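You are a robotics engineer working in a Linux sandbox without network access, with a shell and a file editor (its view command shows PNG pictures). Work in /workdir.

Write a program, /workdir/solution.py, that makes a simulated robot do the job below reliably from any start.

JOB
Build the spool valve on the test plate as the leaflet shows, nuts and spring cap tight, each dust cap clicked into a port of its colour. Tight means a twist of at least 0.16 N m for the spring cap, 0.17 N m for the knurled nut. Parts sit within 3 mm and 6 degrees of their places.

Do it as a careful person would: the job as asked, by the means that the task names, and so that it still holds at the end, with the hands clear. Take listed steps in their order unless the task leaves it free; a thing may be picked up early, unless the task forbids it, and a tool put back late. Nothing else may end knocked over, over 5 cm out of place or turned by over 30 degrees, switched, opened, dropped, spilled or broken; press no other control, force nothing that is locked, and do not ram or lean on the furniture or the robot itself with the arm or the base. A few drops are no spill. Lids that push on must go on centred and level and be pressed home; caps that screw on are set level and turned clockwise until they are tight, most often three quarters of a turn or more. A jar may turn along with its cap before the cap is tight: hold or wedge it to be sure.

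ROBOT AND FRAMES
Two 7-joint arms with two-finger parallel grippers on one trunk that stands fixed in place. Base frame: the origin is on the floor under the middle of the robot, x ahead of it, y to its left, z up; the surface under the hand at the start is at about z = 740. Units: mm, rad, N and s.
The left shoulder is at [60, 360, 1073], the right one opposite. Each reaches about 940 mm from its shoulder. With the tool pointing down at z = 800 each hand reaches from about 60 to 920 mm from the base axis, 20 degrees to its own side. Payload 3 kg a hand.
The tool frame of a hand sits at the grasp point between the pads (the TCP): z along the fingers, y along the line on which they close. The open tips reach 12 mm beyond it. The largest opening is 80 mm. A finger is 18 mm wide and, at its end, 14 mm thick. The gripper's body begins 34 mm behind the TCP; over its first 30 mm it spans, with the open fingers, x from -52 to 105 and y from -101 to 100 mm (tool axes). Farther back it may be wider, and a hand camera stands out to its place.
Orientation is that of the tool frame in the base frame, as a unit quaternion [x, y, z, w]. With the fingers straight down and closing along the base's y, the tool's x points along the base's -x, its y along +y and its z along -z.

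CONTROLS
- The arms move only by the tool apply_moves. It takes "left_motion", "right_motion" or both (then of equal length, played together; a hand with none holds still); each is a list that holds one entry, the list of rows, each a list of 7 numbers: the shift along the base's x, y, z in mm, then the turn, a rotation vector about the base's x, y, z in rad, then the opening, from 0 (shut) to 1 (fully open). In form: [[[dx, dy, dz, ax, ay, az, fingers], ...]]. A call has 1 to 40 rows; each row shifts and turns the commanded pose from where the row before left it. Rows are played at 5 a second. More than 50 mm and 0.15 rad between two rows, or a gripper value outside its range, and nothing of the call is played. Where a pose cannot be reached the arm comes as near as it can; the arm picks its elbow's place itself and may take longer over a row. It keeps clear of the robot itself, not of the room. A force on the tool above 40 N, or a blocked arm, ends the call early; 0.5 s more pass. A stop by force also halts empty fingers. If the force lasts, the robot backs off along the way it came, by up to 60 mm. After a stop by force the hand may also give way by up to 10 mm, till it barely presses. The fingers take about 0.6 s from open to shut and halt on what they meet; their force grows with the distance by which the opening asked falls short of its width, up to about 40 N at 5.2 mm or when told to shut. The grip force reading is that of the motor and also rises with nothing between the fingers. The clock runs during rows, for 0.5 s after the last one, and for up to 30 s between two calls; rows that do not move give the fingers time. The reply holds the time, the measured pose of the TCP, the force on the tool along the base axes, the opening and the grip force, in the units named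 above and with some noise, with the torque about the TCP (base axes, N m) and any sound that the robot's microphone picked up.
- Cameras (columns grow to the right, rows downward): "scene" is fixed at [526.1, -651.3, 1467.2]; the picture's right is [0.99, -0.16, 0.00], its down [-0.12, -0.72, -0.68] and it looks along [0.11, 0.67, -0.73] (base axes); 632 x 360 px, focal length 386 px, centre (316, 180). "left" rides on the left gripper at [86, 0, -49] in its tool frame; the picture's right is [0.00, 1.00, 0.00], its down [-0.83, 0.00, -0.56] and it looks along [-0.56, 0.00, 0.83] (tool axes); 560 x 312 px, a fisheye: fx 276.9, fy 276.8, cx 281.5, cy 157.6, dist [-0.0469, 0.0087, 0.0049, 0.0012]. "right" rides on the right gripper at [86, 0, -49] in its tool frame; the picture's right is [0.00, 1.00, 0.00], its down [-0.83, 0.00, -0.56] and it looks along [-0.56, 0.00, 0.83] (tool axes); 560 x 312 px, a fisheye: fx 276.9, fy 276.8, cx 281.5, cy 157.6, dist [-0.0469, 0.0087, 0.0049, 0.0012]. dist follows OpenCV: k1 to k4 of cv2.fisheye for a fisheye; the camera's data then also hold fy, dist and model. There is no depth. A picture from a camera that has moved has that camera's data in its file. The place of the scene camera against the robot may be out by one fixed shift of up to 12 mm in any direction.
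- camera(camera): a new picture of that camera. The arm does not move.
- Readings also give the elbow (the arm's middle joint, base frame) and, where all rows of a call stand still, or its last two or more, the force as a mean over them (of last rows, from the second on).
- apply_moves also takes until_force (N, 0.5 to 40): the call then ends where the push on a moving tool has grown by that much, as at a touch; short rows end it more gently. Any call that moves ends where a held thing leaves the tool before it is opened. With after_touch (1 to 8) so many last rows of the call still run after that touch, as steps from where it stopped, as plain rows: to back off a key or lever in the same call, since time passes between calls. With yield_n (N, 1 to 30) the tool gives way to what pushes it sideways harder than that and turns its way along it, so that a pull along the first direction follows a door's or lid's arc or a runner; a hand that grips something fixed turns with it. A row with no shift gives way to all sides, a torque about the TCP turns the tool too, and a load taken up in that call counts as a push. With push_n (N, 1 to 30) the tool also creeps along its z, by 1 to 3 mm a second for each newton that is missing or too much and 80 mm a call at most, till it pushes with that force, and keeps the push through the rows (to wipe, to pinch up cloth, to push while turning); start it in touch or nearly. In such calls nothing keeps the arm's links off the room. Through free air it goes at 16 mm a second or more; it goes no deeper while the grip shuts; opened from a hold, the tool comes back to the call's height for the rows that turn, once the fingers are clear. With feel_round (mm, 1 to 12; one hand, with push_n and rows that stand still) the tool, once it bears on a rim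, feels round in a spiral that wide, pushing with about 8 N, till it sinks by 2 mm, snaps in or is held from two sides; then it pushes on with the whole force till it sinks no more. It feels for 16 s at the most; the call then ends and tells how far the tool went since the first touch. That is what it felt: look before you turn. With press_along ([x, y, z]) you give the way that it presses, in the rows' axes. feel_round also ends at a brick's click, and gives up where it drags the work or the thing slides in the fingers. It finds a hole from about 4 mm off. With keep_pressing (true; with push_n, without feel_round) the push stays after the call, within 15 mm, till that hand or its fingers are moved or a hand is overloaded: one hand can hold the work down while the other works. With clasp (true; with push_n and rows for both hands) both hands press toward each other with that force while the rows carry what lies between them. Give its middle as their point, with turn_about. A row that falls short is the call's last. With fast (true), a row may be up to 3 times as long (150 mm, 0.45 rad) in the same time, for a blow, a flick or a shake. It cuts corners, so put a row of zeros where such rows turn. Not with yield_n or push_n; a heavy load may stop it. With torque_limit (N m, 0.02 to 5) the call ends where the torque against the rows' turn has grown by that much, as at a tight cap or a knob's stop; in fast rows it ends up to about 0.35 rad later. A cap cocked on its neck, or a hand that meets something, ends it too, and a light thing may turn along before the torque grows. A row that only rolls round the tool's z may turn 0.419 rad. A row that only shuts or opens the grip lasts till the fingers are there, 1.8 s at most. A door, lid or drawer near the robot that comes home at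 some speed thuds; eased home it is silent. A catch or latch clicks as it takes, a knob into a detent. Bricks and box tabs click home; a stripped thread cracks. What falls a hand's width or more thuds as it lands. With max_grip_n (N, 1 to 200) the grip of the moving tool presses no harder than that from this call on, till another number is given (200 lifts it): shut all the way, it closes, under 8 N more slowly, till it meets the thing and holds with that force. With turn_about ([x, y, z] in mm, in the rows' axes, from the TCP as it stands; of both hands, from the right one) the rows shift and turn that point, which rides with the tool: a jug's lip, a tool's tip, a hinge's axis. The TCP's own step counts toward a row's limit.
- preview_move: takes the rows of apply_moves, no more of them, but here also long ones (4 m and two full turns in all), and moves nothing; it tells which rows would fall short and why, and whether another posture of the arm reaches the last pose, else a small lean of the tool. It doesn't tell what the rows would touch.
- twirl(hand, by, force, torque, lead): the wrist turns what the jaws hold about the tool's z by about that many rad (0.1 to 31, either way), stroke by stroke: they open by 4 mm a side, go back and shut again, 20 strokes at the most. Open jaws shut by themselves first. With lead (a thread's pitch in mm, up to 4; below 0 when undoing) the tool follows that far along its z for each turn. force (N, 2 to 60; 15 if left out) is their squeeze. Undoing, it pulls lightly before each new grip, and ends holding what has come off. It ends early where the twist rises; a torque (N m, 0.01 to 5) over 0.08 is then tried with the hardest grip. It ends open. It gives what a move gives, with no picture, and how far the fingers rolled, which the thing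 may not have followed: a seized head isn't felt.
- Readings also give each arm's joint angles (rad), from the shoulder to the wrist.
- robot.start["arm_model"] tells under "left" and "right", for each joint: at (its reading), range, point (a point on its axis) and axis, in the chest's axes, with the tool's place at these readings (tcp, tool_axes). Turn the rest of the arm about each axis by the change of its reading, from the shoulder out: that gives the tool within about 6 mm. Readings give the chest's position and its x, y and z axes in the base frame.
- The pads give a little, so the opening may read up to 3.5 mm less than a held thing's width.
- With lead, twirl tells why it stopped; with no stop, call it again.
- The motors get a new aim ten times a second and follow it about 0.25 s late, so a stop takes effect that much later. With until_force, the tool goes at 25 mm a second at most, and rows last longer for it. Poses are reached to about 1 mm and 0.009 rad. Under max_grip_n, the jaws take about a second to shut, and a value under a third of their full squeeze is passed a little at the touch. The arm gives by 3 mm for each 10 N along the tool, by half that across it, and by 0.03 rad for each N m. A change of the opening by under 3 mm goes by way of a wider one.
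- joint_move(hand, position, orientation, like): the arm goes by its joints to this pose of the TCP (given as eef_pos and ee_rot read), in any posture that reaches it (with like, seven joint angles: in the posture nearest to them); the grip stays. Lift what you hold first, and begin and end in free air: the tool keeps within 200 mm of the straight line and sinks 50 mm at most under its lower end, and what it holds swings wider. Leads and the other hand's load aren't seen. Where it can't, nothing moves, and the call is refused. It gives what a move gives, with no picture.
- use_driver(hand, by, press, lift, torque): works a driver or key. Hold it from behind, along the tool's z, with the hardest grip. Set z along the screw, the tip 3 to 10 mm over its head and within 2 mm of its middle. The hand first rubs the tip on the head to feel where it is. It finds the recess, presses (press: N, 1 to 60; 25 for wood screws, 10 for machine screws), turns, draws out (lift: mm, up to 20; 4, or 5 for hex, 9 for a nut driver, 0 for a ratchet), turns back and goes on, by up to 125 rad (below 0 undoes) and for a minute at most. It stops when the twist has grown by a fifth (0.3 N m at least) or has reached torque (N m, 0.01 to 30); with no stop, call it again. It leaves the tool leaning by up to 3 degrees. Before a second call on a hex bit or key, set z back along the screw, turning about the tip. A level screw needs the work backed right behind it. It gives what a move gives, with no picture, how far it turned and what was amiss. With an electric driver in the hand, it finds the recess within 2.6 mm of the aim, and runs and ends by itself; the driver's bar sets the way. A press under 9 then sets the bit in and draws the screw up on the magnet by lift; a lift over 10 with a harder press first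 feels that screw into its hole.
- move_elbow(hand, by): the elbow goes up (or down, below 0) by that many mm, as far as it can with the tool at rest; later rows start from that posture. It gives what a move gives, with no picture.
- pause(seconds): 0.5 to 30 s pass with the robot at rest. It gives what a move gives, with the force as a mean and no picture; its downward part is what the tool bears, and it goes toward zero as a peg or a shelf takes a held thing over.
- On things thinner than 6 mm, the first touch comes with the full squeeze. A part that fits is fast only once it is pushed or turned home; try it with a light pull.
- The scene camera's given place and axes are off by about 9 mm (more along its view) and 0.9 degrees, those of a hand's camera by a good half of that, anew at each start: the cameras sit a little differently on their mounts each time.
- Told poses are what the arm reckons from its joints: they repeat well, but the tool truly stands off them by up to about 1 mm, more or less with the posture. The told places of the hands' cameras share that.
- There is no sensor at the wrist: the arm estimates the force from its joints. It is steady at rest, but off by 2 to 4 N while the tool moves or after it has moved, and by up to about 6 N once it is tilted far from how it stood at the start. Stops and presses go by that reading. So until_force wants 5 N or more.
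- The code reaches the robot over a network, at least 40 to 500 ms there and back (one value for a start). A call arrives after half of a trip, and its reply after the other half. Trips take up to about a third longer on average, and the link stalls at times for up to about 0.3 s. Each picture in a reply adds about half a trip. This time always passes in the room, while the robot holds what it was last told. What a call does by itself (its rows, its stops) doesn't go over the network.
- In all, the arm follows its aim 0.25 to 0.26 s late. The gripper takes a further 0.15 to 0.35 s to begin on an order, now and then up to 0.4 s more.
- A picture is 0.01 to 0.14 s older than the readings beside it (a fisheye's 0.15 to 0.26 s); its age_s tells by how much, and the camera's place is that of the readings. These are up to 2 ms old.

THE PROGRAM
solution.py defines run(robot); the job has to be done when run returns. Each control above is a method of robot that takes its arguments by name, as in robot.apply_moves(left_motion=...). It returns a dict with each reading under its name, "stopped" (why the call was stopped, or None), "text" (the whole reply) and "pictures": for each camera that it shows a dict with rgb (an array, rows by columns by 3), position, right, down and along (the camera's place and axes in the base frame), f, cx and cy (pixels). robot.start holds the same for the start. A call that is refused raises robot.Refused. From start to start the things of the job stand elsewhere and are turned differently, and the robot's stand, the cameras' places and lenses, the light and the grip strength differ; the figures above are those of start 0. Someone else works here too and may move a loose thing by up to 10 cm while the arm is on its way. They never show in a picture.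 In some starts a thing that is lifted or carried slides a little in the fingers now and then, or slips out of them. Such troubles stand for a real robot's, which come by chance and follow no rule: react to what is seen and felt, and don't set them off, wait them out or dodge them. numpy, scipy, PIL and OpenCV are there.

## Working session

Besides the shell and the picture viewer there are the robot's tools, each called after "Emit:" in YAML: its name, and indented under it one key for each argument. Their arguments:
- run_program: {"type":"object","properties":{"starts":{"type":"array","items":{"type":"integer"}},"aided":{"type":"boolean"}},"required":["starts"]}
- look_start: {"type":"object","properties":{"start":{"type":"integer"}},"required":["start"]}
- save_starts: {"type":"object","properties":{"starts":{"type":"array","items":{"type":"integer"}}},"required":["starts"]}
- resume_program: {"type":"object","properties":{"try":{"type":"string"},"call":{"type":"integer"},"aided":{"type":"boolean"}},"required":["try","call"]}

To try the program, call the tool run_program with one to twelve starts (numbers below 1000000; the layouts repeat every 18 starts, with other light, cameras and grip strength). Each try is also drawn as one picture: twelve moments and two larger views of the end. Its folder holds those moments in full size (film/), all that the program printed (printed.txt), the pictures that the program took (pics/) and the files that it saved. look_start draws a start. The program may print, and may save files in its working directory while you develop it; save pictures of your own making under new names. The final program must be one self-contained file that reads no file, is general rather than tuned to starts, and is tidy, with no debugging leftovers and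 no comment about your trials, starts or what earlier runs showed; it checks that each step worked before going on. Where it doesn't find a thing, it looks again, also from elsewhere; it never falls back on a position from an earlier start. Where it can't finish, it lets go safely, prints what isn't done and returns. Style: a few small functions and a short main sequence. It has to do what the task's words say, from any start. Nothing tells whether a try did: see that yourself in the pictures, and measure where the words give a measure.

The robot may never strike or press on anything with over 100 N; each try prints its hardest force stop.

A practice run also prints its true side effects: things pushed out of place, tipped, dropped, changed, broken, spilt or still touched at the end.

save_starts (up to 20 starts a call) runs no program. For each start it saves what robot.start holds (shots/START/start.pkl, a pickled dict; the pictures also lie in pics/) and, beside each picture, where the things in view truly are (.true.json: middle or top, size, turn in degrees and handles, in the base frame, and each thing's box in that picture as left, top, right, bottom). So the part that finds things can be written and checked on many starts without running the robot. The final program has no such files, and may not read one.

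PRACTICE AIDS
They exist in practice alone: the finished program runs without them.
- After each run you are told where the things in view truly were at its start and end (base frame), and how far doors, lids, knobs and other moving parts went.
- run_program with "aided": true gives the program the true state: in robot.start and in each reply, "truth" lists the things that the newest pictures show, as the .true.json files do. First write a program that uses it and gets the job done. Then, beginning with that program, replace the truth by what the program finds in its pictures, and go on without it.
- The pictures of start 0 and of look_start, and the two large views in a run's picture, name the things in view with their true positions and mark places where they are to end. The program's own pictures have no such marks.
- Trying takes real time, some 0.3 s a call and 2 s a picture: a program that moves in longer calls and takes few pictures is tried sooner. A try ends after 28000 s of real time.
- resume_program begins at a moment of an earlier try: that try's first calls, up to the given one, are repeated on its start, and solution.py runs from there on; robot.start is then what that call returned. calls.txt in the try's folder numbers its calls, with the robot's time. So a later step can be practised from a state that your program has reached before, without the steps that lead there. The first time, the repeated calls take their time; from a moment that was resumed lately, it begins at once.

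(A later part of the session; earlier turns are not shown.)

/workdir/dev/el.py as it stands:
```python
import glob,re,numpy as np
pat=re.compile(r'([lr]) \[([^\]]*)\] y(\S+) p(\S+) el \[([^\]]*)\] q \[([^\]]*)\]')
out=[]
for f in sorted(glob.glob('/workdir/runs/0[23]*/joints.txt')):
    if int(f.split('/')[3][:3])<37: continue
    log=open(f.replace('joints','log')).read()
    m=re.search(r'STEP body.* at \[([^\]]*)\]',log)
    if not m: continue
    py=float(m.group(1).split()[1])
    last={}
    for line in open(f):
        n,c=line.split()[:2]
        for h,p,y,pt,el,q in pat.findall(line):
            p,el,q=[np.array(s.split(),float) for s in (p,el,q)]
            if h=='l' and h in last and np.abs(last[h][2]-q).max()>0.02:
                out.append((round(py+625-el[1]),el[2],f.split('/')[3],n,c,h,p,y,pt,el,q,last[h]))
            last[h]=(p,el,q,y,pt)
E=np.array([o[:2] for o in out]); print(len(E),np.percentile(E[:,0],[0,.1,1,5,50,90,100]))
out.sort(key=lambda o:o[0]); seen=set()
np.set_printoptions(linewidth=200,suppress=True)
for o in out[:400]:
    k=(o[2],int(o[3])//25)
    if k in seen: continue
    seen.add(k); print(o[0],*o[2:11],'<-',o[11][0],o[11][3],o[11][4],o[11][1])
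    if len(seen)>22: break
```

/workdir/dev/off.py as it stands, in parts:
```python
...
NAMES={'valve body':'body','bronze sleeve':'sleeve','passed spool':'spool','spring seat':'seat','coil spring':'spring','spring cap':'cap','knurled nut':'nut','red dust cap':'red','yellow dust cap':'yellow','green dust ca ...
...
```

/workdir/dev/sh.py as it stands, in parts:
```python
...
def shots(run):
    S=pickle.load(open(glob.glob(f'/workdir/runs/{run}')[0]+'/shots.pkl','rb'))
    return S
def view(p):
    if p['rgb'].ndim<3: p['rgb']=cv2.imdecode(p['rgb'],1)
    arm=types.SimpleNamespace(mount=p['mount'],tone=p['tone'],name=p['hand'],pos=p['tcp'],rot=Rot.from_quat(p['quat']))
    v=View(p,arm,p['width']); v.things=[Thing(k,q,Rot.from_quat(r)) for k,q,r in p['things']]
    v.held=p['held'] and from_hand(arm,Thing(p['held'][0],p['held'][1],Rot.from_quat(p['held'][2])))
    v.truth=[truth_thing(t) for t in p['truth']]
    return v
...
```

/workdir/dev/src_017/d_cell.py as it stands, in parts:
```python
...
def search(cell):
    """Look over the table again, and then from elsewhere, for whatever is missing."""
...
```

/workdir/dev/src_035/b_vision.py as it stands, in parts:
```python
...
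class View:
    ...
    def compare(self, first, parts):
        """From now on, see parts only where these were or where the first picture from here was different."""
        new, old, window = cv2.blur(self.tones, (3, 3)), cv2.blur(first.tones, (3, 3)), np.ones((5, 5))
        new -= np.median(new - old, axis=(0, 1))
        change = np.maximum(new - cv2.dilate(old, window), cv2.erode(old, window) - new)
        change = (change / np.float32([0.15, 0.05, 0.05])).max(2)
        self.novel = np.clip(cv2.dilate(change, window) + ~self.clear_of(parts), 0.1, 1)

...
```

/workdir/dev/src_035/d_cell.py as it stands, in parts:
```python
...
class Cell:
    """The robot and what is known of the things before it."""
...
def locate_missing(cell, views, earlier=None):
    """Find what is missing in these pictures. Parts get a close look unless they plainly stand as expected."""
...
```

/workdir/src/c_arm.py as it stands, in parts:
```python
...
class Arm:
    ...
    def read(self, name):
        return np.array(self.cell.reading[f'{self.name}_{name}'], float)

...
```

```bash
cd /workdir; grep -v "joint_move" runs/037_start133/log.txt | awk '/DROPPED spring/{f=1} f' | head -40 | cut -c1-250; echo; grep -c move_elbow runs/037_start*/joints.txt; grep -l leant runs/037*/log.txt;  sed -i 's/<25: continue/<37: continue/' dev/el.py; python3 dev/el.py | head -8
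```

```text
1546s/1606/334 #881 DROPPED spring [670.1  -93.28 891.7 ]
1546s/1606/334 #881 TROUBLE the right arm did not get to [701. -79. 913.]: dropped
1597s/1648/335 #921 [155] found red [ 785.73 -391.43  740.  ] yaw -102.5 tilt 0.0 err [0.73 0.57 0.  ] tilt 0 yaw 115.0 1.08 True False
1597s/1650/336 #921 [155] found green [ 797.62 -268.14  740.  ] yaw 37.2 tilt 0.0 err [0.62 0.86 0.  ] tilt 0 yaw -31.0 0.99 True False
1597s/1651/338 #921 [155] found yellow [ 704.99 -476.36  740.  ] yaw -16.6 tilt 0.0 err [0.99 0.64 0.  ] tilt 0 yaw 82.0 1.04 True False
1597s/1652/339 #921 [155] found yellow [ 801.94 -163.22  740.  ] yaw -143.8 tilt 0.0 err [-0.06  0.78  0.  ] tilt 0 yaw -166.0 1.03 True False
1597s/1657/343 #921 [155] found cap [ 707.21 -270.53  740.  ] yaw -155.6 tilt 0.0 err [ 0.21  0.47 -1.  ] tilt 0 yaw -105.0 0.71 True False
1646s/1698/347 #952 [165] found red [ 785.77 -391.35  740.  ] yaw 45.6 tilt 0.0 err [0.77 0.65 0.  ] tilt 0 yaw 115.0 1.09 True False
1646s/1700/349 #952 [165] found green [ 797.64 -268.14  740.  ] yaw -112.5 tilt 0.0 err [0.64 0.86 0.  ] tilt 0 yaw -31.0 1.07 True False
1646s/1702/351 #952 [165] found yellow [ 704.97 -476.58  740.  ] yaw 56.3 tilt 0.0 err [0.97 0.42 0.  ] tilt 0 yaw 82.0 1.06 True False
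1646s/1703/352 #952 [165] found yellow [ 802.09 -163.37  740.  ] yaw -128.7 tilt 0.0 err [0.09 0.63 0.  ] tilt 0 yaw -166.0 1.03 True False
1646s/1709/358 #952 [165] found cap [ 707.61 -270.65  740.  ] yaw 8.1 tilt 0.0 err [ 0.61  0.35 -1.  ] tilt 0 yaw -105.0 0.70 True False
1680s/1734/360 #966    sighting spring [0.58 1.4  0.92] edges 0.20 colour 0.05
1680s/1742/367 #966 TROUBLE the spring is not to be had
1736s/1788/369 #1004 [180] found red [ 785.64 -391.42  740.  ] yaw -140.5 tilt 0.0 err [0.64 0.58 0.  ] tilt 0 yaw 115.0 1.07 True False
1736s/1789/371 #1004 [180] found green [ 797.74 -268.11  740.  ] yaw -131.8 tilt 0.0 err [0.74 0.89 0.  ] tilt 0 yaw -31.0 0.99 True False
1736s/1790/372 #1004 [180] found yellow [ 802.05 -163.29  740.  ] yaw -54.3 tilt 0.0 err [0.05 0.71 0.  ] tilt 0 yaw -166.0 1.04 True False
1736s/1792/373 #1004 [180] found yellow [ 704.9  -476.32  740.  ] yaw -116.8 tilt 0.0 err [0.9  0.68 0.  ] tilt 0 yaw 82.0 1.04 True False
1736s/1797/378 #1004 [180] found cap [ 707.48 -270.62  740.  ] yaw -156.8 tilt 0.0 err [ 0.48  0.38 -1.  ] tilt 0 yaw -105.0 0.71 True False
1736s/1798/380 #1004 [180] found spring [668.14 -97.51 774.71] yaw -165.4 tilt 90.0 err [-0.3   0.26 -3.29] tilt 0 yaw 57.0 0.45 False True
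1771s/1822/381 #1018 examined nothing spring [ 655.7  -100.74  774.71]
1817s/1856/383 #1052 [193] found red [ 785.71 -391.35  740.  ] yaw -24.9 tilt 0.0 err [0.71 0.65 0.  ] tilt 0 yaw 115.0 1.09 True False
1817s/1857/385 #1052 [193] found green [ 797.66 -268.14  740.  ] yaw 177.9 tilt 0.0 err [0.66 0.86 0.  ] tilt 0 yaw -31.0 1.07 True False
1817s/1859/386 #1052 [193] found yellow [ 705.03 -476.43  740.  ] yaw 103.7 tilt 0.0 err [1.03 0.57 0.  ] tilt 0 yaw 82.0 1.07 True False
1817s/1860/388 #1052 [193] found yellow [ 802.12 -163.42  740.  ] yaw 27.2 tilt 0.0 err [0.12 0.58 0.  ] tilt 0 yaw -166.0 1.04 True False
1817s/1866/393 #1052 [193] found cap [ 707.52 -270.75  740.  ] yaw -35.9 tilt 0.0 err [ 0.52  0.25 -1.  ] tilt 0 yaw -105.0 0.70 True False
1851s/1889/396 #1066    sighting spring [0.48 0.66 0.68] edges 0.20 colour 0.04
1851s/1897/403 #1066 TROUBLE the spring is not to be had
1906s/1937/405 #1104 [208] found red [ 785.68 -391.46  740.  ] yaw -154.4 tilt 0.0 err [0.68 0.54 0.  ] tilt 0 yaw 115.0 1.07 True False
1906s/1938/406 #1104 [208] found green [ 797.65 -268.15  740.  ] yaw -25.9 tilt 0.0 err [0.65 0.85 0.  ] tilt 0 yaw -31.0 1.00 True False
1906s/1940/407 #1104 [208] found yellow [ 801.99 -163.23  740.  ] yaw 0.3 tilt 0.0 err [-0.01  0.77  0.  ] tilt 0 yaw -166.0 1.04 True False
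1906s/1941/409 #1104 [208] found yellow [ 704.96 -476.35  740.  ] yaw -48.3 tilt 0.0 err [0.96 0.65 0.  ] tilt 0 yaw 82.0 1.04 True False
1906s/1946/413 #1104 [208] found cap [ 707.55 -270.59  740.  ] yaw -156.2 tilt 0.0 err [ 0.55  0.41 -1.  ] tilt 0 yaw -105.0 0.71 True False
1956s/1981/417 #1135 [218] found red [ 785.76 -391.31  740.  ] yaw 0.0 tilt 0.0 err [0.76 0.69 0.  ] tilt 0 yaw 115.0 1.09 True False
1956s/1982/418 #1135 [218] found green [ 797.66 -268.14  740.  ] yaw -108.9 tilt 0.0 err [0.66 0.86 0.  ] tilt 0 yaw -31.0 1.07 True False
1956s/1984/420 #1135 [218] found yellow [ 704.9  -476.35  740.  ] yaw 168.4 tilt 0.0 err [0.9  0.65 0.  ] tilt 0 yaw 82.0 1.06 True False
1956s/1986/422 #1135 [218] found yellow [ 802.17 -163.42  740.  ] yaw 95.6 tilt 0.0 err [0.17 0.58 0.  ] tilt 0 yaw -166.0 1.03 True False
1956s/1991/427 #1135 [218] found cap [ 707.69 -270.62  740.  ] yaw -123.0 tilt 0.0 err [ 0.69  0.38 -1.  ] tilt 0 yaw -105.0 0.70 True False
1990s/2013/429 #1149    sighting spring [-0.    0.46  2.43] edges 0.20 colour 0.04
1990s/2021/437 #1149 TROUBLE the spring is not to be had

runs/037_start129/joints.txt:0
runs/037_start130/joints.txt:0
runs/037_start133/joints.txt:1
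runs/037_start140/joints.txt:0
runs/037_start141/joints.txt:0
runs/037_start143/joints.txt:0
1016 [163.   172.15 186.   188.   272.   382.5  441.  ]
163 037_start133 569 apply_moves l [545. 163. 840.] -107 37 [ 265.  383. 1326.] [-0.33  0.46  0.58  2.25  0.67  0.67 -2.22] <- [546. 162. 989.] -106 37 [ 170.  355. 1381.]
172 037_start133 3 apply_moves l [450. 340. 990.] 0 -10 [  57.  374. 1399.] [ 0.21 -0.27 -0.16  2.56 -0.04  1.03  0.08] <- [ 501.  125. 1019.] 0 -0 [ 109.  331. 1395.]
182 037_start141 3 apply_moves l [449. 340. 990.] -0 -10 [  55.  364. 1400.] [ 0.09 -0.27 -0.04  2.56 -0.    1.02  0.05] <- [ 587.  205. 1044.] 0 -0 [ 149.  335. 1386.]
183 037_start140 3 apply_moves l [450. 340. 990.] -0 -10 [  55.  362. 1400.] [ 0.06 -0.27 -0.01  2.56  0.01  1.02  0.04] <- [ 668.  196. 1080.] -0 -0 [ 212.  325. 1360.]
185 037_start143 3 apply_moves l [450. 340. 990.] 0 -10 [  56.  360. 1400.] [ 0.04 -0.27  0.01  2.56  0.02  1.02  0.04] <- [ 549.  258. 1034.] -0 -0 [ 109.  347. 1396.]
185 037_start143 479 apply_moves l [690. 341. 990.] -15 -8 [ 258.  360. 1332.] [-0.03  0.4   0.08  1.71 -0.07  1.17 -0.19] <- [450. 340. 990.] 0 -10 [  57.  353. 1399.]
185 037_start143 933 apply_moves l [690. 340. 990.] -15 -8 [ 260.  360. 1331.] [-0.04  0.4   0.08  1.7  -0.06  1.18 -0.19] <- [450. 340. 990.] -0 -10 [  56.  353. 1399.]
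```

```bash
cd /workdir; grep "spool\|TROUBLE" runs/037_start130/log.txt | grep -v sighting | awk '/DROPPED spool/{f=1} f' | head -70 | cut -c1-200
```

```text
531s/649/141 #333 DROPPED spool [701.88 -28.08 853.27]
531s/649/141 #333 TROUBLE the spool has slipped
578s/717/156 #373 [77] found spool [568.99  24.82 839.  ] yaw -10.4 tilt 180.0 err [-292.01  106.82   38.5 ] tilt 90 yaw -20.0 0.51 False True
647s/781/169 #404 [83] examined spool [568.48  21.55 839.  ] yaw -85.3 tilt 180.0 err [-292.52  103.55   38.5 ] tilt 90 yaw -20.0 score 0.42 next []
685s/854/205 #421 ASIDE spool [568.48  21.55 839.  ] up False right y150 p-53 > y135 p37 at [527.14 -64.45 751.58] cost 4.0
724s/872/205 #427 [87] above spool [561.87  17.91 839.99] yaw -85.3 tilt 180.0 err [-299.13   99.91   39.49] tilt 90 yaw -20.0
728s/875/206 #431 [88] close spool [563.01  18.37 839.91] yaw -85.3 tilt 180.0 err [-297.99  100.37   39.41] tilt 90 yaw -20.0
733s/878/206 #436 TROUBLE the fingers did not shut on the spool
780s/945/223 #476 [100] found spool [ 838.25 -127.12  751.  ] yaw 68.4 tilt 90.0 err [-4.56  0.92  0.  ] tilt 90 yaw -20.0 0.52 False True
847s/1004/235 #505 [106] examined spool [859.56 -97.6  839.  ] yaw -171.8 tilt 180.0 err [ -1.44 -15.6   38.5 ] tilt 90 yaw -20.0 score 0.49 next [(np.float64(0.48), np.float64(-1.0), -92), (np.float6
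884s/1041/246 #522 ASIDE spool [859.56 -97.6  839.  ] up False right y45 p37 > y-45 p-53 at [497.17 -94.48 751.58] cost 5.4
938s/1073/246 #548 TROUBLE the spool is not where it was
982s/1132/262 #586 [125] found spool [862.5  -75.56 839.  ] yaw 154.6 tilt 180.0 err [ 1.5   6.44 38.5 ] tilt 90 yaw -20.0 0.52 False True
1052s/1184/275 #615 [131] examined spool [ 845.22 -128.83  751.  ] yaw 69.9 tilt 90.0 err [ 1.2  -0.33  0.  ] tilt 90 yaw -20.0 score 0.55 next [(np.float64(0.5), np.float64(-1.0), -155), (np.float64(
1052s/1189/280 #615 ASIDE spool [ 845.22 -128.83  751.  ] up False right y25 p25 > y25 p25 at [445.1  -15.97 751.01] cost 4.9
1074s/1200/280 #621 [132] above spool [ 844.4  -128.88  751.99] yaw 69.6 tilt 90.0 err [ 0.66 -0.49  0.99] tilt 90 yaw -20.0
1082s/1205/280 #629 [133] close spool [ 844.21 -128.96  752.23] yaw 69.5 tilt 90.0 err [ 0.52 -0.58  1.23] tilt 90 yaw -20.0
1090s/1214/283 #633 TROUBLE the right arm did not get to [447.  -4. 767.]: stopped in row 4 (right hand): the held thing left the tool; the commanded pose is now the measured one
1135s/1266/300 #673 [145] found spool [575.54   2.46 839.  ] yaw -4.0 tilt 180.0 err [-312.46   98.46   38.5 ] tilt 90 yaw -59.0 0.52 False True
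1207s/1322/316 #704 [151] examined spool [609.27   0.88 830.15] yaw 169.6 tilt 151.7 err [-302.15   98.42   35.57] tilt 90 yaw -59.0 score 0.45 next [(np.float64(0.44), np.float64(-1.0), -27), (np.flo
1246s/1352/325 #721 ASIDE spool [609.27   0.88 830.15] up False left y-4 p25 > y-45 p-37 at [527.14 -64.45 751.58] cost 2.8
1300s/1381/326 #747 TROUBLE the spool is not where it was
1343s/1427/341 #785 [170] found spool [575.87   8.9  839.  ] yaw -166.8 tilt 180.0 err [-312.13  104.9    38.5 ] tilt 90 yaw -59.0 0.50 False True
1411s/1475/355 #816 [176] examined spool [575.81   3.78 839.  ] yaw -92.5 tilt 180.0 err [-312.19   99.78   38.5 ] tilt 90 yaw -59.0 score 0.43 next [(np.float64(0.43), np.float64(-1.0), 2)]
1449s/1533/390 #833 ASIDE spool [575.81   3.78 839.  ] up False left y-90 p37 > y-45 p-53 at [527.14 -64.45 751.58] cost 4.5
1522s/1574/391 #859 TROUBLE the spool is not where it was
1566s/1624/404 #897 [195] found spool [575.61   1.95 839.  ] yaw -5.3 tilt 180.0 err [-312.39   97.95   38.5 ] tilt 90 yaw -59.0 0.51 False True
1632s/1679/418 #928 [201] examined spool [575.77   3.49 839.  ] yaw -19.4 tilt 180.0 err [-312.23   99.49   38.5 ] tilt 90 yaw -59.0 score 0.47 next [(np.float64(0.44), np.float64(-1.0), 77), (np.floa
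1670s/1743/453 #945 ASIDE spool [575.77   3.49 839.  ] up False right y150 p-53 > y135 p37 at [527.14 -64.45 751.58] cost 4.8
1738s/1782/454 #969 TROUBLE the spool is not where it was
1783s/1830/467 #1007 [220] found spool [575.56   7.48 839.  ] yaw 158.5 tilt 180.0 err [-312.44  103.48   38.5 ] tilt 90 yaw -59.0 0.50 False True
1851s/1885/482 #1038 [226] examined spool [576.03   4.   839.  ] yaw -143.7 tilt 180.0 err [-311.97  100.     38.5 ] tilt 90 yaw -59.0 score 0.43 next [(np.float64(0.43), np.float64(-1.0), 76)]
1889s/1940/517 #1055 ASIDE spool [576.03   4.   839.  ] up False right y150 p-53 > y135 p37 at [527.14 -64.45 751.58] cost 4.4
1928s/1954/517 #1061 [230] above spool [581.86  10.1  839.99] yaw -143.7 tilt 180.0 err [-306.14  106.1    39.49] tilt 90 yaw -59.0
1935s/1959/517 #1068 [231] close spool [581.1   11.13 839.95] yaw -143.7 tilt 180.0 err [-306.9   107.13   39.45] tilt 90 yaw -59.0
1939s/1962/517 #1073 TROUBLE the fingers did not shut on the spool
1987s/2010/532 #1113 [243] found spool [581.32  16.85 839.  ] yaw 66.3 tilt 180.0 err [-306.68  112.85   38.5 ] tilt 90 yaw -59.0 0.50 False True
2055s/2061/547 #1144 [249] examined spool [587.32   8.61 839.  ] yaw 107.2 tilt 180.0 err [-300.68  104.61   38.5 ] tilt 90 yaw -59.0 score 0.46 next [(np.float64(0.45), np.float64(-1.0), 67), (np.flo
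2092s/2119/583 #1161 ASIDE spool [587.32   8.61 839.  ] up False right y165 p-53 > y135 p37 at [527.14 -64.45 751.58] cost 5.3
2131s/2135/583 #1167 [253] above spool [588.95  16.33 839.99] yaw 107.2 tilt 180.0 err [-299.05  112.33   39.49] tilt 90 yaw -59.0
2139s/2140/583 #1175 [254] close spool [588.92  16.33 839.82] yaw 107.2 tilt 180.0 err [-299.08  112.33   39.32] tilt 90 yaw -59.0
2140s/2140/583 #1176 TROUBLE the fingers did not shut on the spool
2189s/2188/596 #1216 [266] found spool [581.79  16.89 839.  ] yaw 118.7 tilt 180.0 err [-306.21  112.89   38.5 ] tilt 90 yaw -59.0 0.50 False True
2257s/2238/612 #1247 [272] examined spool [581.65  11.7  839.  ] yaw 65.4 tilt 180.0 err [-306.35  107.7    38.5 ] tilt 90 yaw -59.0 score 0.45 next [(np.float64(0.43), np.float64(-1.0), 142)]
2296s/2298/648 #1264 ASIDE spool [581.65  11.7  839.  ] up False right y150 p-53 > y135 p37 at [527.14 -64.45 751.58] cost 4.7
2334s/2316/648 #1270 [276] above spool [585.6   17.73 839.99] yaw 65.4 tilt 180.0 err [-302.4   113.73   39.49] tilt 90 yaw -59.0
2338s/2320/648 #1274 [277] close spool [585.5   17.47 839.95] yaw 65.4 tilt 180.0 err [-302.5   113.47   39.45] tilt 90 yaw -59.0
2342s/2321/648 #1277 TROUBLE the fingers did not shut on the spool
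```

```bash
cd /workdir; cat dev/sh.py | head -40; grep -n "examined nothing\|found spring" runs/037_start133/log.txt | cut -c1-160; OMP_NUM_THREADS=1 python3 dev/sh.py 037_start133 181 182 183 174 176 178
```

```text
import sys,glob,pickle
exec(open('/workdir/dev/off.py').read())
for f in ('c_arm',): exec(open(f'/workdir/src/{f}.py').read())
def shots(run):
    S=pickle.load(open(glob.glob(f'/workdir/runs/{run}')[0]+'/shots.pkl','rb'))
    return S
def view(p):
    if p['rgb'].ndim<3: p['rgb']=cv2.imdecode(p['rgb'],1)
    arm=types.SimpleNamespace(mount=p['mount'],tone=p['tone'],name=p['hand'],pos=p['tcp'],rot=Rot.from_quat(p['quat']))
    v=View(p,arm,p['width']); v.things=[Thing(k,q,Rot.from_quat(r)) for k,q,r in p['things']]
    v.held=p['held'] and from_hand(arm,Thing(p['held'][0],p['held'][1],Rot.from_quat(p['held'][2])))
    v.truth=[truth_thing(t) for t in p['truth']]
    return v
if __name__=='__main__':
    ims=[];L=[];run=None
    for a in sys.argv[1:]:
        if '_' in a: run=a; S=shots(a)
        elif a[0]!='-':
            v=view(S[int(a)]); ims.append(draw(v,(([v.held] if v.held else [])+v.things*('-t' in sys.argv)) if '-d' in sys.argv else [])); L.append(run+' '+a)
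    mont(ims,'/workdir/dev/sh.png',3,L)
31:114s/255/56 #82 [19] found spring [477.95 -38.7  740.  ] yaw 13.0 tilt 0.0 err [-0.05  1.3  -0.15] tilt 0 yaw 63.0 0.71 True False
61:280s/457/122 #163 [35] found spring [478.23 -39.68 740.  ] yaw 72.4 tilt 0.0 err [ 0.23  0.32 -0.15] tilt 0 yaw 63.0 0.70 True False
127:571s/734/171 #325 [64] found spring [479.19 -38.28 740.  ] yaw -41.9 tilt 0.0 err [ 1.19  1.72 -0.15] tilt 0 yaw 63.0 0.71 True False
197:970s/1126/239 #551 [98] found spring [478.53 -37.78 740.  ] yaw 55.7 tilt 0.0 err [ 0.53  2.22 -0.15] tilt 0 yaw 63.0 0.69 True False
248:1252s/1372/294 #712 [124] found spring [478.29 -37.77 740.  ] yaw -25.3 tilt 0.0 err [ 0.29  2.23 -0.15] tilt 0 yaw 63.0 0.67 True False
328:1736s/1798/380 #1004 [180] found spring [668.14 -97.51 774.71] yaw -165.4 tilt 90.0 err [-0.3   0.26 -3.29] tilt 0 yaw 57.0 0.45 False True
332:1771s/1822/381 #1018 examined nothing spring [ 655.7  -100.74  774.71]
```

View /workdir/dev/sh.png

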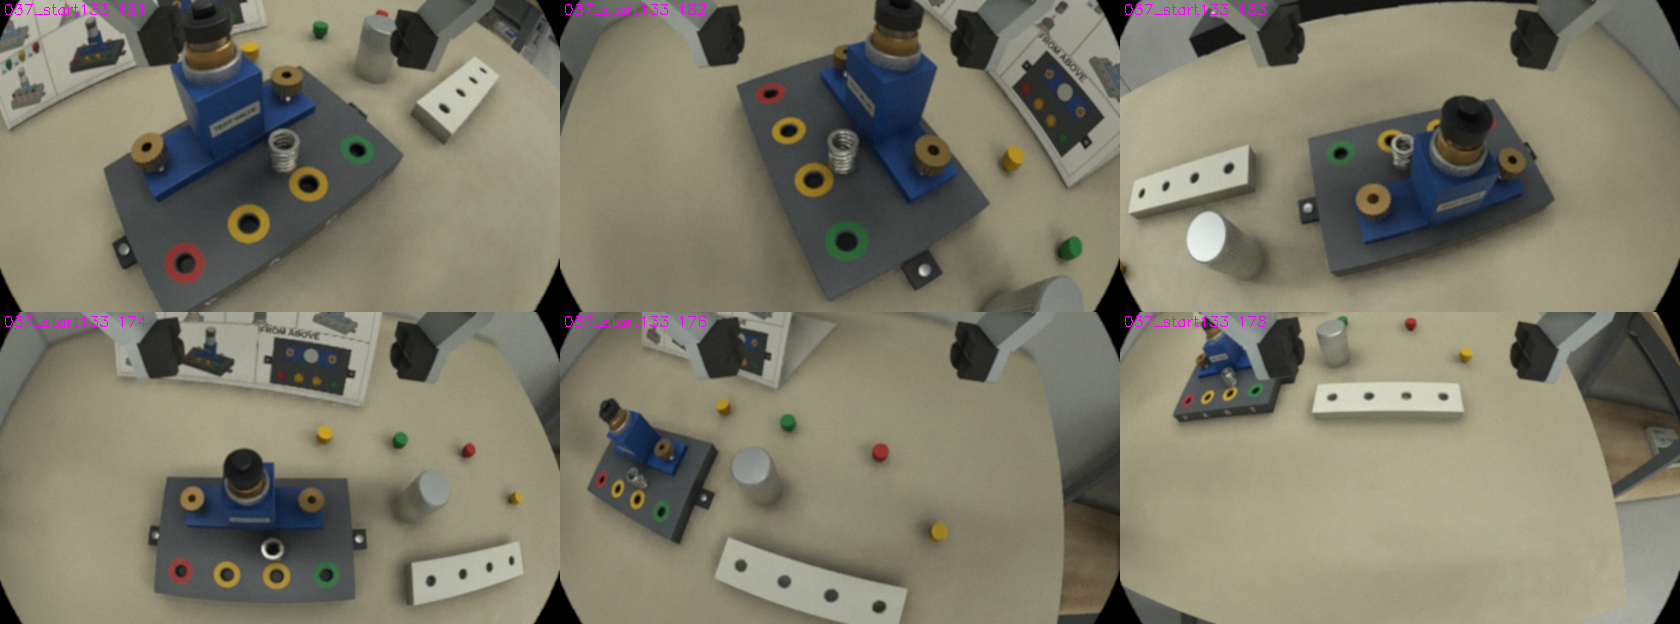

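```bash
cd /workdir; grep -l "\.compare(" dev/*.py; cat dev/off.py; for f in dev/o9.py dev/o8.py; do echo "--- $f"; cat $f | cut -c1-260; done; ls runs/*/shots.pkl | sed 's/.shots.pkl//;s/runs.//' | tr '\n' ' '; nproc
```

```text
dev/final_031.py
dev/final_035.py
dev/t2.py
import sys,time; sys.path.insert(0,'/workdir/dev')
exec(open('/workdir/src/a_shapes.py').read()); exec(open('/workdir/src/b_vision.py').read())
def trace(*a): pass
def detail(*a): trace(*a)
from data import *; from data import survey as survey0; from mont import mont
import types,os
np.set_printoptions(precision=2, suppress=True, linewidth=170)
NAMES={'valve body':'body','bronze sleeve':'sleeve','passed spool':'spool','spring seat':'seat','coil spring':'spring','spring cap':'cap','knurled nut':'nut','red dust cap':'red','yellow dust cap':'yellow','green dust cap':'green','plug holder':'holder','leaflet':'leaflet'}
PL={s:np.array([round(x[6]/50)*50+.5,round((x[7]+30)/50)*50-30,765.]) for (s,h),x in pickle.load(open('/workdir/dev/cal18.pkl','rb')).items()}
def mkview(p,arm):
    arm.pos=np.array(p['tcp']); arm.rot=Rot.from_quat(p['quat']); return View(p,arm,p['width'])
def table_tone(views):
    G=np.stack(np.meshgrid(np.arange(380,800,10.),np.arange(-450,420,10.),[740.]),-1).reshape(1,-1,3)
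    return np.median(np.vstack([sample(v.tones,v.project(G))[v.within(v.project(G))] for v in views]),0)
def load(s,cal=True):
    S,T=survey0(s); arms={h:types.SimpleNamespace(mount=np.zeros(6),name=h) for h in ('left','right')}
    V=[mkview(p,arms[p['hand']]) for p in S]
    for a in arms.values(): a.tone=table_tone([v for v in V if v.arm is a])
    if cal:
        C=pickle.load(open('/workdir/dev/offcal.pkl','rb'))
        for v in V: v.mount(C[s,v.arm.name])
    return V,T
def truth_thing(t):
    k=NAMES[t['name']]; c=np.array(t['centre'])
    if k=='leaflet': return Thing(k,c+turned(t['yaw']+90).apply([-96.5,0,-132]),turned(t['yaw']+90,36))
    return Thing(k,c-UP*t['size'][2]/2,turned(t['yaw']+90))
def draw(v,things):
    im=v.picture['rgb'].copy()
    for t in things:
        for p in v.project(t.outline(v.eye)[0]):
            if v.within(p): im[int(round(p[1])),int(round(p[0]))]=(255,0,255)
    return im[::-1,::-1]
--- dev/o9.py
# sighting at the place: present / absent / displaced
import sys,re,collections
exec(open('/workdir/dev/sh.py').read().split("if __name__")[0])
for f in ('d_cell','e_plan'): exec(open(f'/workdir/src/{f}.py').read())
def job(d):
    run=d.split('/')[-1]; S=shots(run); out=[]
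    L=[(int(m[1]),m[2]) for l in open(d+'/log.txt') if (m:=re.search(r'\[(\d+)\] placed (\w+)',l))]
    for k,(n,kind) in enumerate(L):
        v=view(S[n]); plate=Thing('plate',S[n]['plate'][0],turned(S[n]['plate'][1]))
        built=[t for t in v.things]
        me=min([t for t in built if t.kind==kind],key=lambda t:np.linalg.norm(t.pos-placed(STEPS[k],plate).pos))
        def test(tag,step,by,others):
            p=placed(step,plate); p=Thing(p.kind,p.pos+by,p.rot)
            s,e=fit(p,[v],motions([1,1,2],[0,0,2*turns_matter(p)]),others)
            out.append((step.kind,tag,e,showing(s,[v],others),np.linalg.norm(s.pos-p.pos)))
        if not(kind=='nut' and run[:3]!='018'):
            test('there',STEPS[k],0,without(built,me))
            test('high',STEPS[k],-UP*12,without(built,me)) if kind in('body','cap') else None
        if k<11: test('absent',STEPS[k+1],0,built)
    return out
from multiprocessing import Pool
A=collections.defaultdict(list)
with Pool(2) as P:
    for R in P.imap(job,sorted(glob.glob('/workdir/runs/018*')+glob.glob('/workdir/runs/02[12]*'))):
        for r in R: A[r[:2]].append(r[2:])
for k in sorted(A):
    a=np.array(A[k]); q=lambda x:np.percentile(x,[0,10,50,90,100])
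    print(f'{k[0]:7}{k[1]:7}',len(a),'edges',q(a[:,0]),'colour',q(a[:,1]),'moved',q(a[:,2])[[2,4]])
--- dev/o8.py
import re
exec(open('/workdir/dev/sh.py').read().split("if __name__")[0]); exec(open('/workdir/src/d_cell.py').read())
def cases(pat):
    for d in sorted(glob.glob(f'/workdir/runs/{pat}')):
        for l in open(d+'/log.txt'):
            if m:=re.search(r'\[(\d+)\] examined (\w+) \[(.*?)\].*\] tilt (\d+) yaw',l): yield d.split('/')[-1],int(m[1]),m[2],np.array(m[3].split(),float),int(m[4])
def job(c):
    global trace
    run,n,kind,pos,tilt=c; S=shots(run); V=[view(p) for p in S[n-2:n+1]]; t0=time.time()
    th=V[-1].things; part=min([t for t in th if t.kind==kind],key=lambda t:np.linalg.norm(t.pos-pos)); known=without(th,part)
    O=[]; trace=lambda *a:O.append(a)
    F=find(kind,V,known,free_masks(V,known,True),around(part.middle,45),True)
    T=[t for p in S[n-2:n+1] for t in p['truth'] if NAMES[t['name']]==kind]; tr=min(T,key=lambda t:np.linalg.norm(t['centre']-part.middle))
    tl=lambda t:np.degrees(np.arccos(t.axes[2,2].clip(-1,1)))
    if not F: return f'{run} {n} {kind} NONE tilt {tilt}',True
    s,t=F[0]; e=np.linalg.norm(t.middle-tr['centre']); dt=abs(tl(t)-tilt); dt=min(dt,abs(180-tl(t)-tilt)) if kind in('sleeve','spring') else dt
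    rival=[(s2,round(tl(t2)),round(wrap(t2.yaw-t.yaw))) for s2,t2 in F if t2.axes[:,2]@t.axes[:,2]<.97 and (kind not in('sleeve','spring') or t2.axes[:,2]@t.axes[:,2]>-.97)][:1]
    return f'{run[4:]} {n} {kind} true {tilt} est {tl(t):.0f} err {e:.1f} score {s:.2f} '+''.join(f'rival {s-r[0]:.2f} t{r[1]} dy{r[2]}' for r in rival)+f' {time.time()-t0:.0f}s', e>3 or dt>4 or tilt%90>2 or bool(rival and s-rival[0][0]<.03)
if __name__=='__main__':
  from multiprocessing import Pool
  n=0
  with Pool(2) as P:
    for o,odd in P.imap(job,[c for c in cases(sys.argv[1]) if len(sys.argv)<3 or c[2] in sys.argv[2:]]):
        n+=1
        if odd: print(o,flush=True)
  print(n,'cases')
004_start0 005_start0 006_start0 007_start0 008_start0 009_start0 010_start0 011_start0 012_start0 013_start0 013_start1 013_start2 013_start3 013_start4 013_start5 014_start10 014_start11 014_start12 014_start13 014_start14 014_start15 014_start16 014_start17 014_start6 014_start7 014_start8 014_start9 015_start11 015_start13 015_start15 015_start8 016_start0 016_start1 016_start13 016_start15 016_start8 016_start9 017_start10 017_start12 017_start14 017_start15 017_start2 017_start6 018_start0 018_start1 018_start13 018_start3 018_start4 018_start5 018_start6 018_start7 018_start8 019_start5 020_start5 021_start10 021_start11 021_start12 021_start13 021_start14 021_start15 021_start2 021_start5 021_start6 021_start9 022_start10 022_start12 022_start13 022_start14 022_start2 022_start5 022_start6 022_start9 023_start18 023_start19 023_start21 023_start22 023_start25 023_start26 023_start29 023_start33 023_start34 023_start35 024_start100 024_start101 024_start102 024_start103 024_start104 024_start105 024_start106 024_start107 024_start108 024_start109 024_start110 024_start111 030_start105 030_start112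 030_start113 030_start114 030_start115 030_start116 030_start117 030_start122 032_start200 032_start202 034_start123 034_start124 034_start125 034_start126 034_start127 034_start128 037_start129 037_start130 037_start133 037_start140 037_start141 037_start143 2
```

```bash
cd /workdir; cat > dev/s2.py <<'EOF'
# replay stock-takings after drops
import re
exec(open('/workdir/dev/sh.py').read().split("if __name__")[0]); exec(open('/workdir/src/d_cell.py').read())
def cases(pats):
    for d in sorted(sum([glob.glob(f'/workdir/runs/{p}') for p in pats],[])):
        placed=0; pend=None
        for l in open(d+'/log.txt'):
            placed+=' placed ' in l
            if m:=re.search(r'DROPPED (\w+)|TROUBLE the (\w+) is not where',l): pend=m[1] or m[2]
            if pend and (m:=re.search(r'\[(\d+)\] found',l)):
                yield d.split('/')[-1],int(m[1]),placed,pend; pend=None
Cell.compare=lambda *a:None
def job(c):
    global examine
    run,n,placed,kind=c; S=shots(run); V=[view(p) for p in S[n-9:n+1]]; F=[view(p) for p in S[:10]]; t0=time.time()
    if any(np.linalg.norm(a.picture['tcp']-b.picture['tcp'])>9 for a,b in zip(V,F)): return f'{c} skipped',0,0
    th=V[-1].things; cell=Cell(types.SimpleNamespace(start={})); cell.fixed=th[:4+placed]; earlier=th[4+placed:]
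    for v,f in zip(V,F): v.compare(f,earlier)
    examine=lambda *a:None; sc={}
    cell.compare=lambda tag,t,s,*a: sc.__setitem__(id(t),s)
    locate_missing(cell,V,earlier)
    T=[t for p in S[n-9:n+1] for t in p['truth']]; out=f'{run[4:]} {n} {kind}: '; bad=0
    for t in cell.loose:
        c=[q for q in T if NAMES[q['name']]==t.kind]
        q=min(c,key=lambda q:np.linalg.norm(q['centre']-t.middle)) if c else None
        e=np.linalg.norm(q['centre']-t.middle) if q else 999
        if e>15: bad+=1; out+=f'GHOST {t.kind} {t.middle.round()} {sc[id(t)]:.2f} true {q and q["centre"]}; '
        elif t.kind==kind: out+=f'ok {sc[id(t)]:.2f} e{e:.0f} {t.middle.round()} tilt {q["tilt"]}; '
    for k in cell.missing:
        c=[q['centre'] for q in T if NAMES[q['name']]==k][-1:]; out+=f'MISSING {k} {c}; '; bad+=1
    return out+f'{time.time()-t0:.0f}s',1,bad
if __name__=='__main__':
  from multiprocessing import Pool
  C=list(cases(sys.argv[1:])); print(len(C),flush=True); n=b=0
  with Pool(2) as P:
    for o,k,bad in P.imap(job,C): n+=k; b+=bad; print(o,flush=True)
  print(n,'cases',b,'bad')
EOF
OMP_NUM_THREADS=1 timeout 570 python3 dev/s2.py '037*' > dev/s2_old.txt 2>&1; cat dev/s2_old.txt | cut -c1-220; grep -c DROPPED runs/0[23]*/log.txt | grep -v ':0'
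```

```text
24
start129 48 sleeve: MISSING sleeve [[651.0, 21.0, 809.0]]; 21s
start129 75 spool: ok 0.77 e1 [603.  79. 814.] tilt 0; 22s
start129 97 seat: MISSING seat [[651.0, 21.0, 868.0]]; 19s
start130 46 sleeve: MISSING sleeve [[701.0, -30.0, 809.0]]; 25s
start130 77 spool: GHOST spool [862. -75. 790.] 0.50 true [861.0, -82.0, 751.0]; 22s
start130 125 spool: GHOST spool [576.   9. 790.] 0.51 true [861.0, -82.0, 751.0]; GHOST spring [ 848. -108.  753.] 0.49 true [575.0, 4.0, 753.0]; 22s
start130 170 spool: GHOST spool [576.   9. 790.] 0.50 true [888.0, -96.0, 751.0]; GHOST spring [ 853. -118.  753.] 0.52 true [575.0, 4.0, 753.0]; 19s
start130 195 spool: GHOST spool [577.   2. 790.] 0.51 true [888.0, -96.0, 751.0]; GHOST spring [ 856. -109.  753.] 0.51 true [575.0, 4.0, 753.0]; 21s
start130 220 spool: GHOST spool [576.   8. 790.] 0.49 true [888.0, -96.0, 751.0]; GHOST spring [ 856. -110.  753.] 0.50 true [575.0, 4.0, 753.0]; 19s
start133 64 sleeve: ok 0.76 e2 [887. 152. 754.] tilt 90; 24s
start133 98 spool: ok 0.47 e5 [542. 151. 751.] tilt 90; 22s
start133 124 seat: ok 0.84 e1 [ 587. -127.  751.] tilt 138; 17s
start133 155 spring: MISSING spring [[656.0, -101.0, 778.0]]; 14s
start140 35 body: ok 0.80 e1 [763. -16. 762.] tilt 90; 39s
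start141 36 body: ok 0.86 e2 [749. -79. 804.] tilt 0; 42s
start141 64 sleeve: ok 0.81 e2 [611.  52. 784.] tilt 0; 30s
start141 85 spool: ok 0.53 e7 [493.  79. 751.] tilt 90; 28s
start141 120 seat: MISSING seat [[751.0, -80.0, 868.0]]; 14s
start143 45 sleeve: ok 0.84 e2 [587. -47. 809.] tilt 0; 22s
start143 66 spool: ok 0.47 e5 [741. -26. 751.] tilt 90; 25s
start143 155 seat: GHOST seat [ 680. -115.  780.] 0.50 true [651.0, -80.0, 868.0]; 21s
start143 174 seat: GHOST seat [ 685. -105.  776.] 0.44 true [651.0, -80.0, 868.0]; 18s
start143 210 seat: GHOST seat [654. -18. 775.] 0.45 true [651.0, -80.0, 868.0]; 15s
start143 245 cap: MISSING cap [[650.0, -80.0, 874.0]]; 10s
24 cases 18 bad
runs/021_start11/log.txt:5
runs/021_start13/log.txt:1
runs/021_start14/log.txt:2
runs/021_start15/log.txt:5
runs/021_start2/log.txt:4
runs/021_start6/log.txt:1
runs/021_start9/log.txt:1
runs/022_start10/log.txt:2
runs/022_start12/log.txt:2
runs/022_start13/log.txt:6
runs/022_start14/log.txt:2
runs/022_start2/log.txt:3
runs/022_start5/log.txt:3
runs/022_start6/log.txt:4
runs/022_start9/log.txt:7
runs/023_start18/log.txt:4
runs/023_start19/log.txt:4
runs/023_start21/log.txt:4
runs/023_start22/log.txt:7
runs/023_start25/log.txt:5
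runs/023_start26/log.txt:1
runs/023_start29/log.txt:3
runs/023_start33/log.txt:4
runs/023_start34/log.txt:5
runs/023_start35/log.txt:2
runs/037_start129/log.txt:3
runs/037_start130/log.txt:2
runs/037_start133/log.txt:4
runs/037_start140/log.txt:1
runs/037_start141/log.txt:5
runs/037_start143/log.txt:4
```

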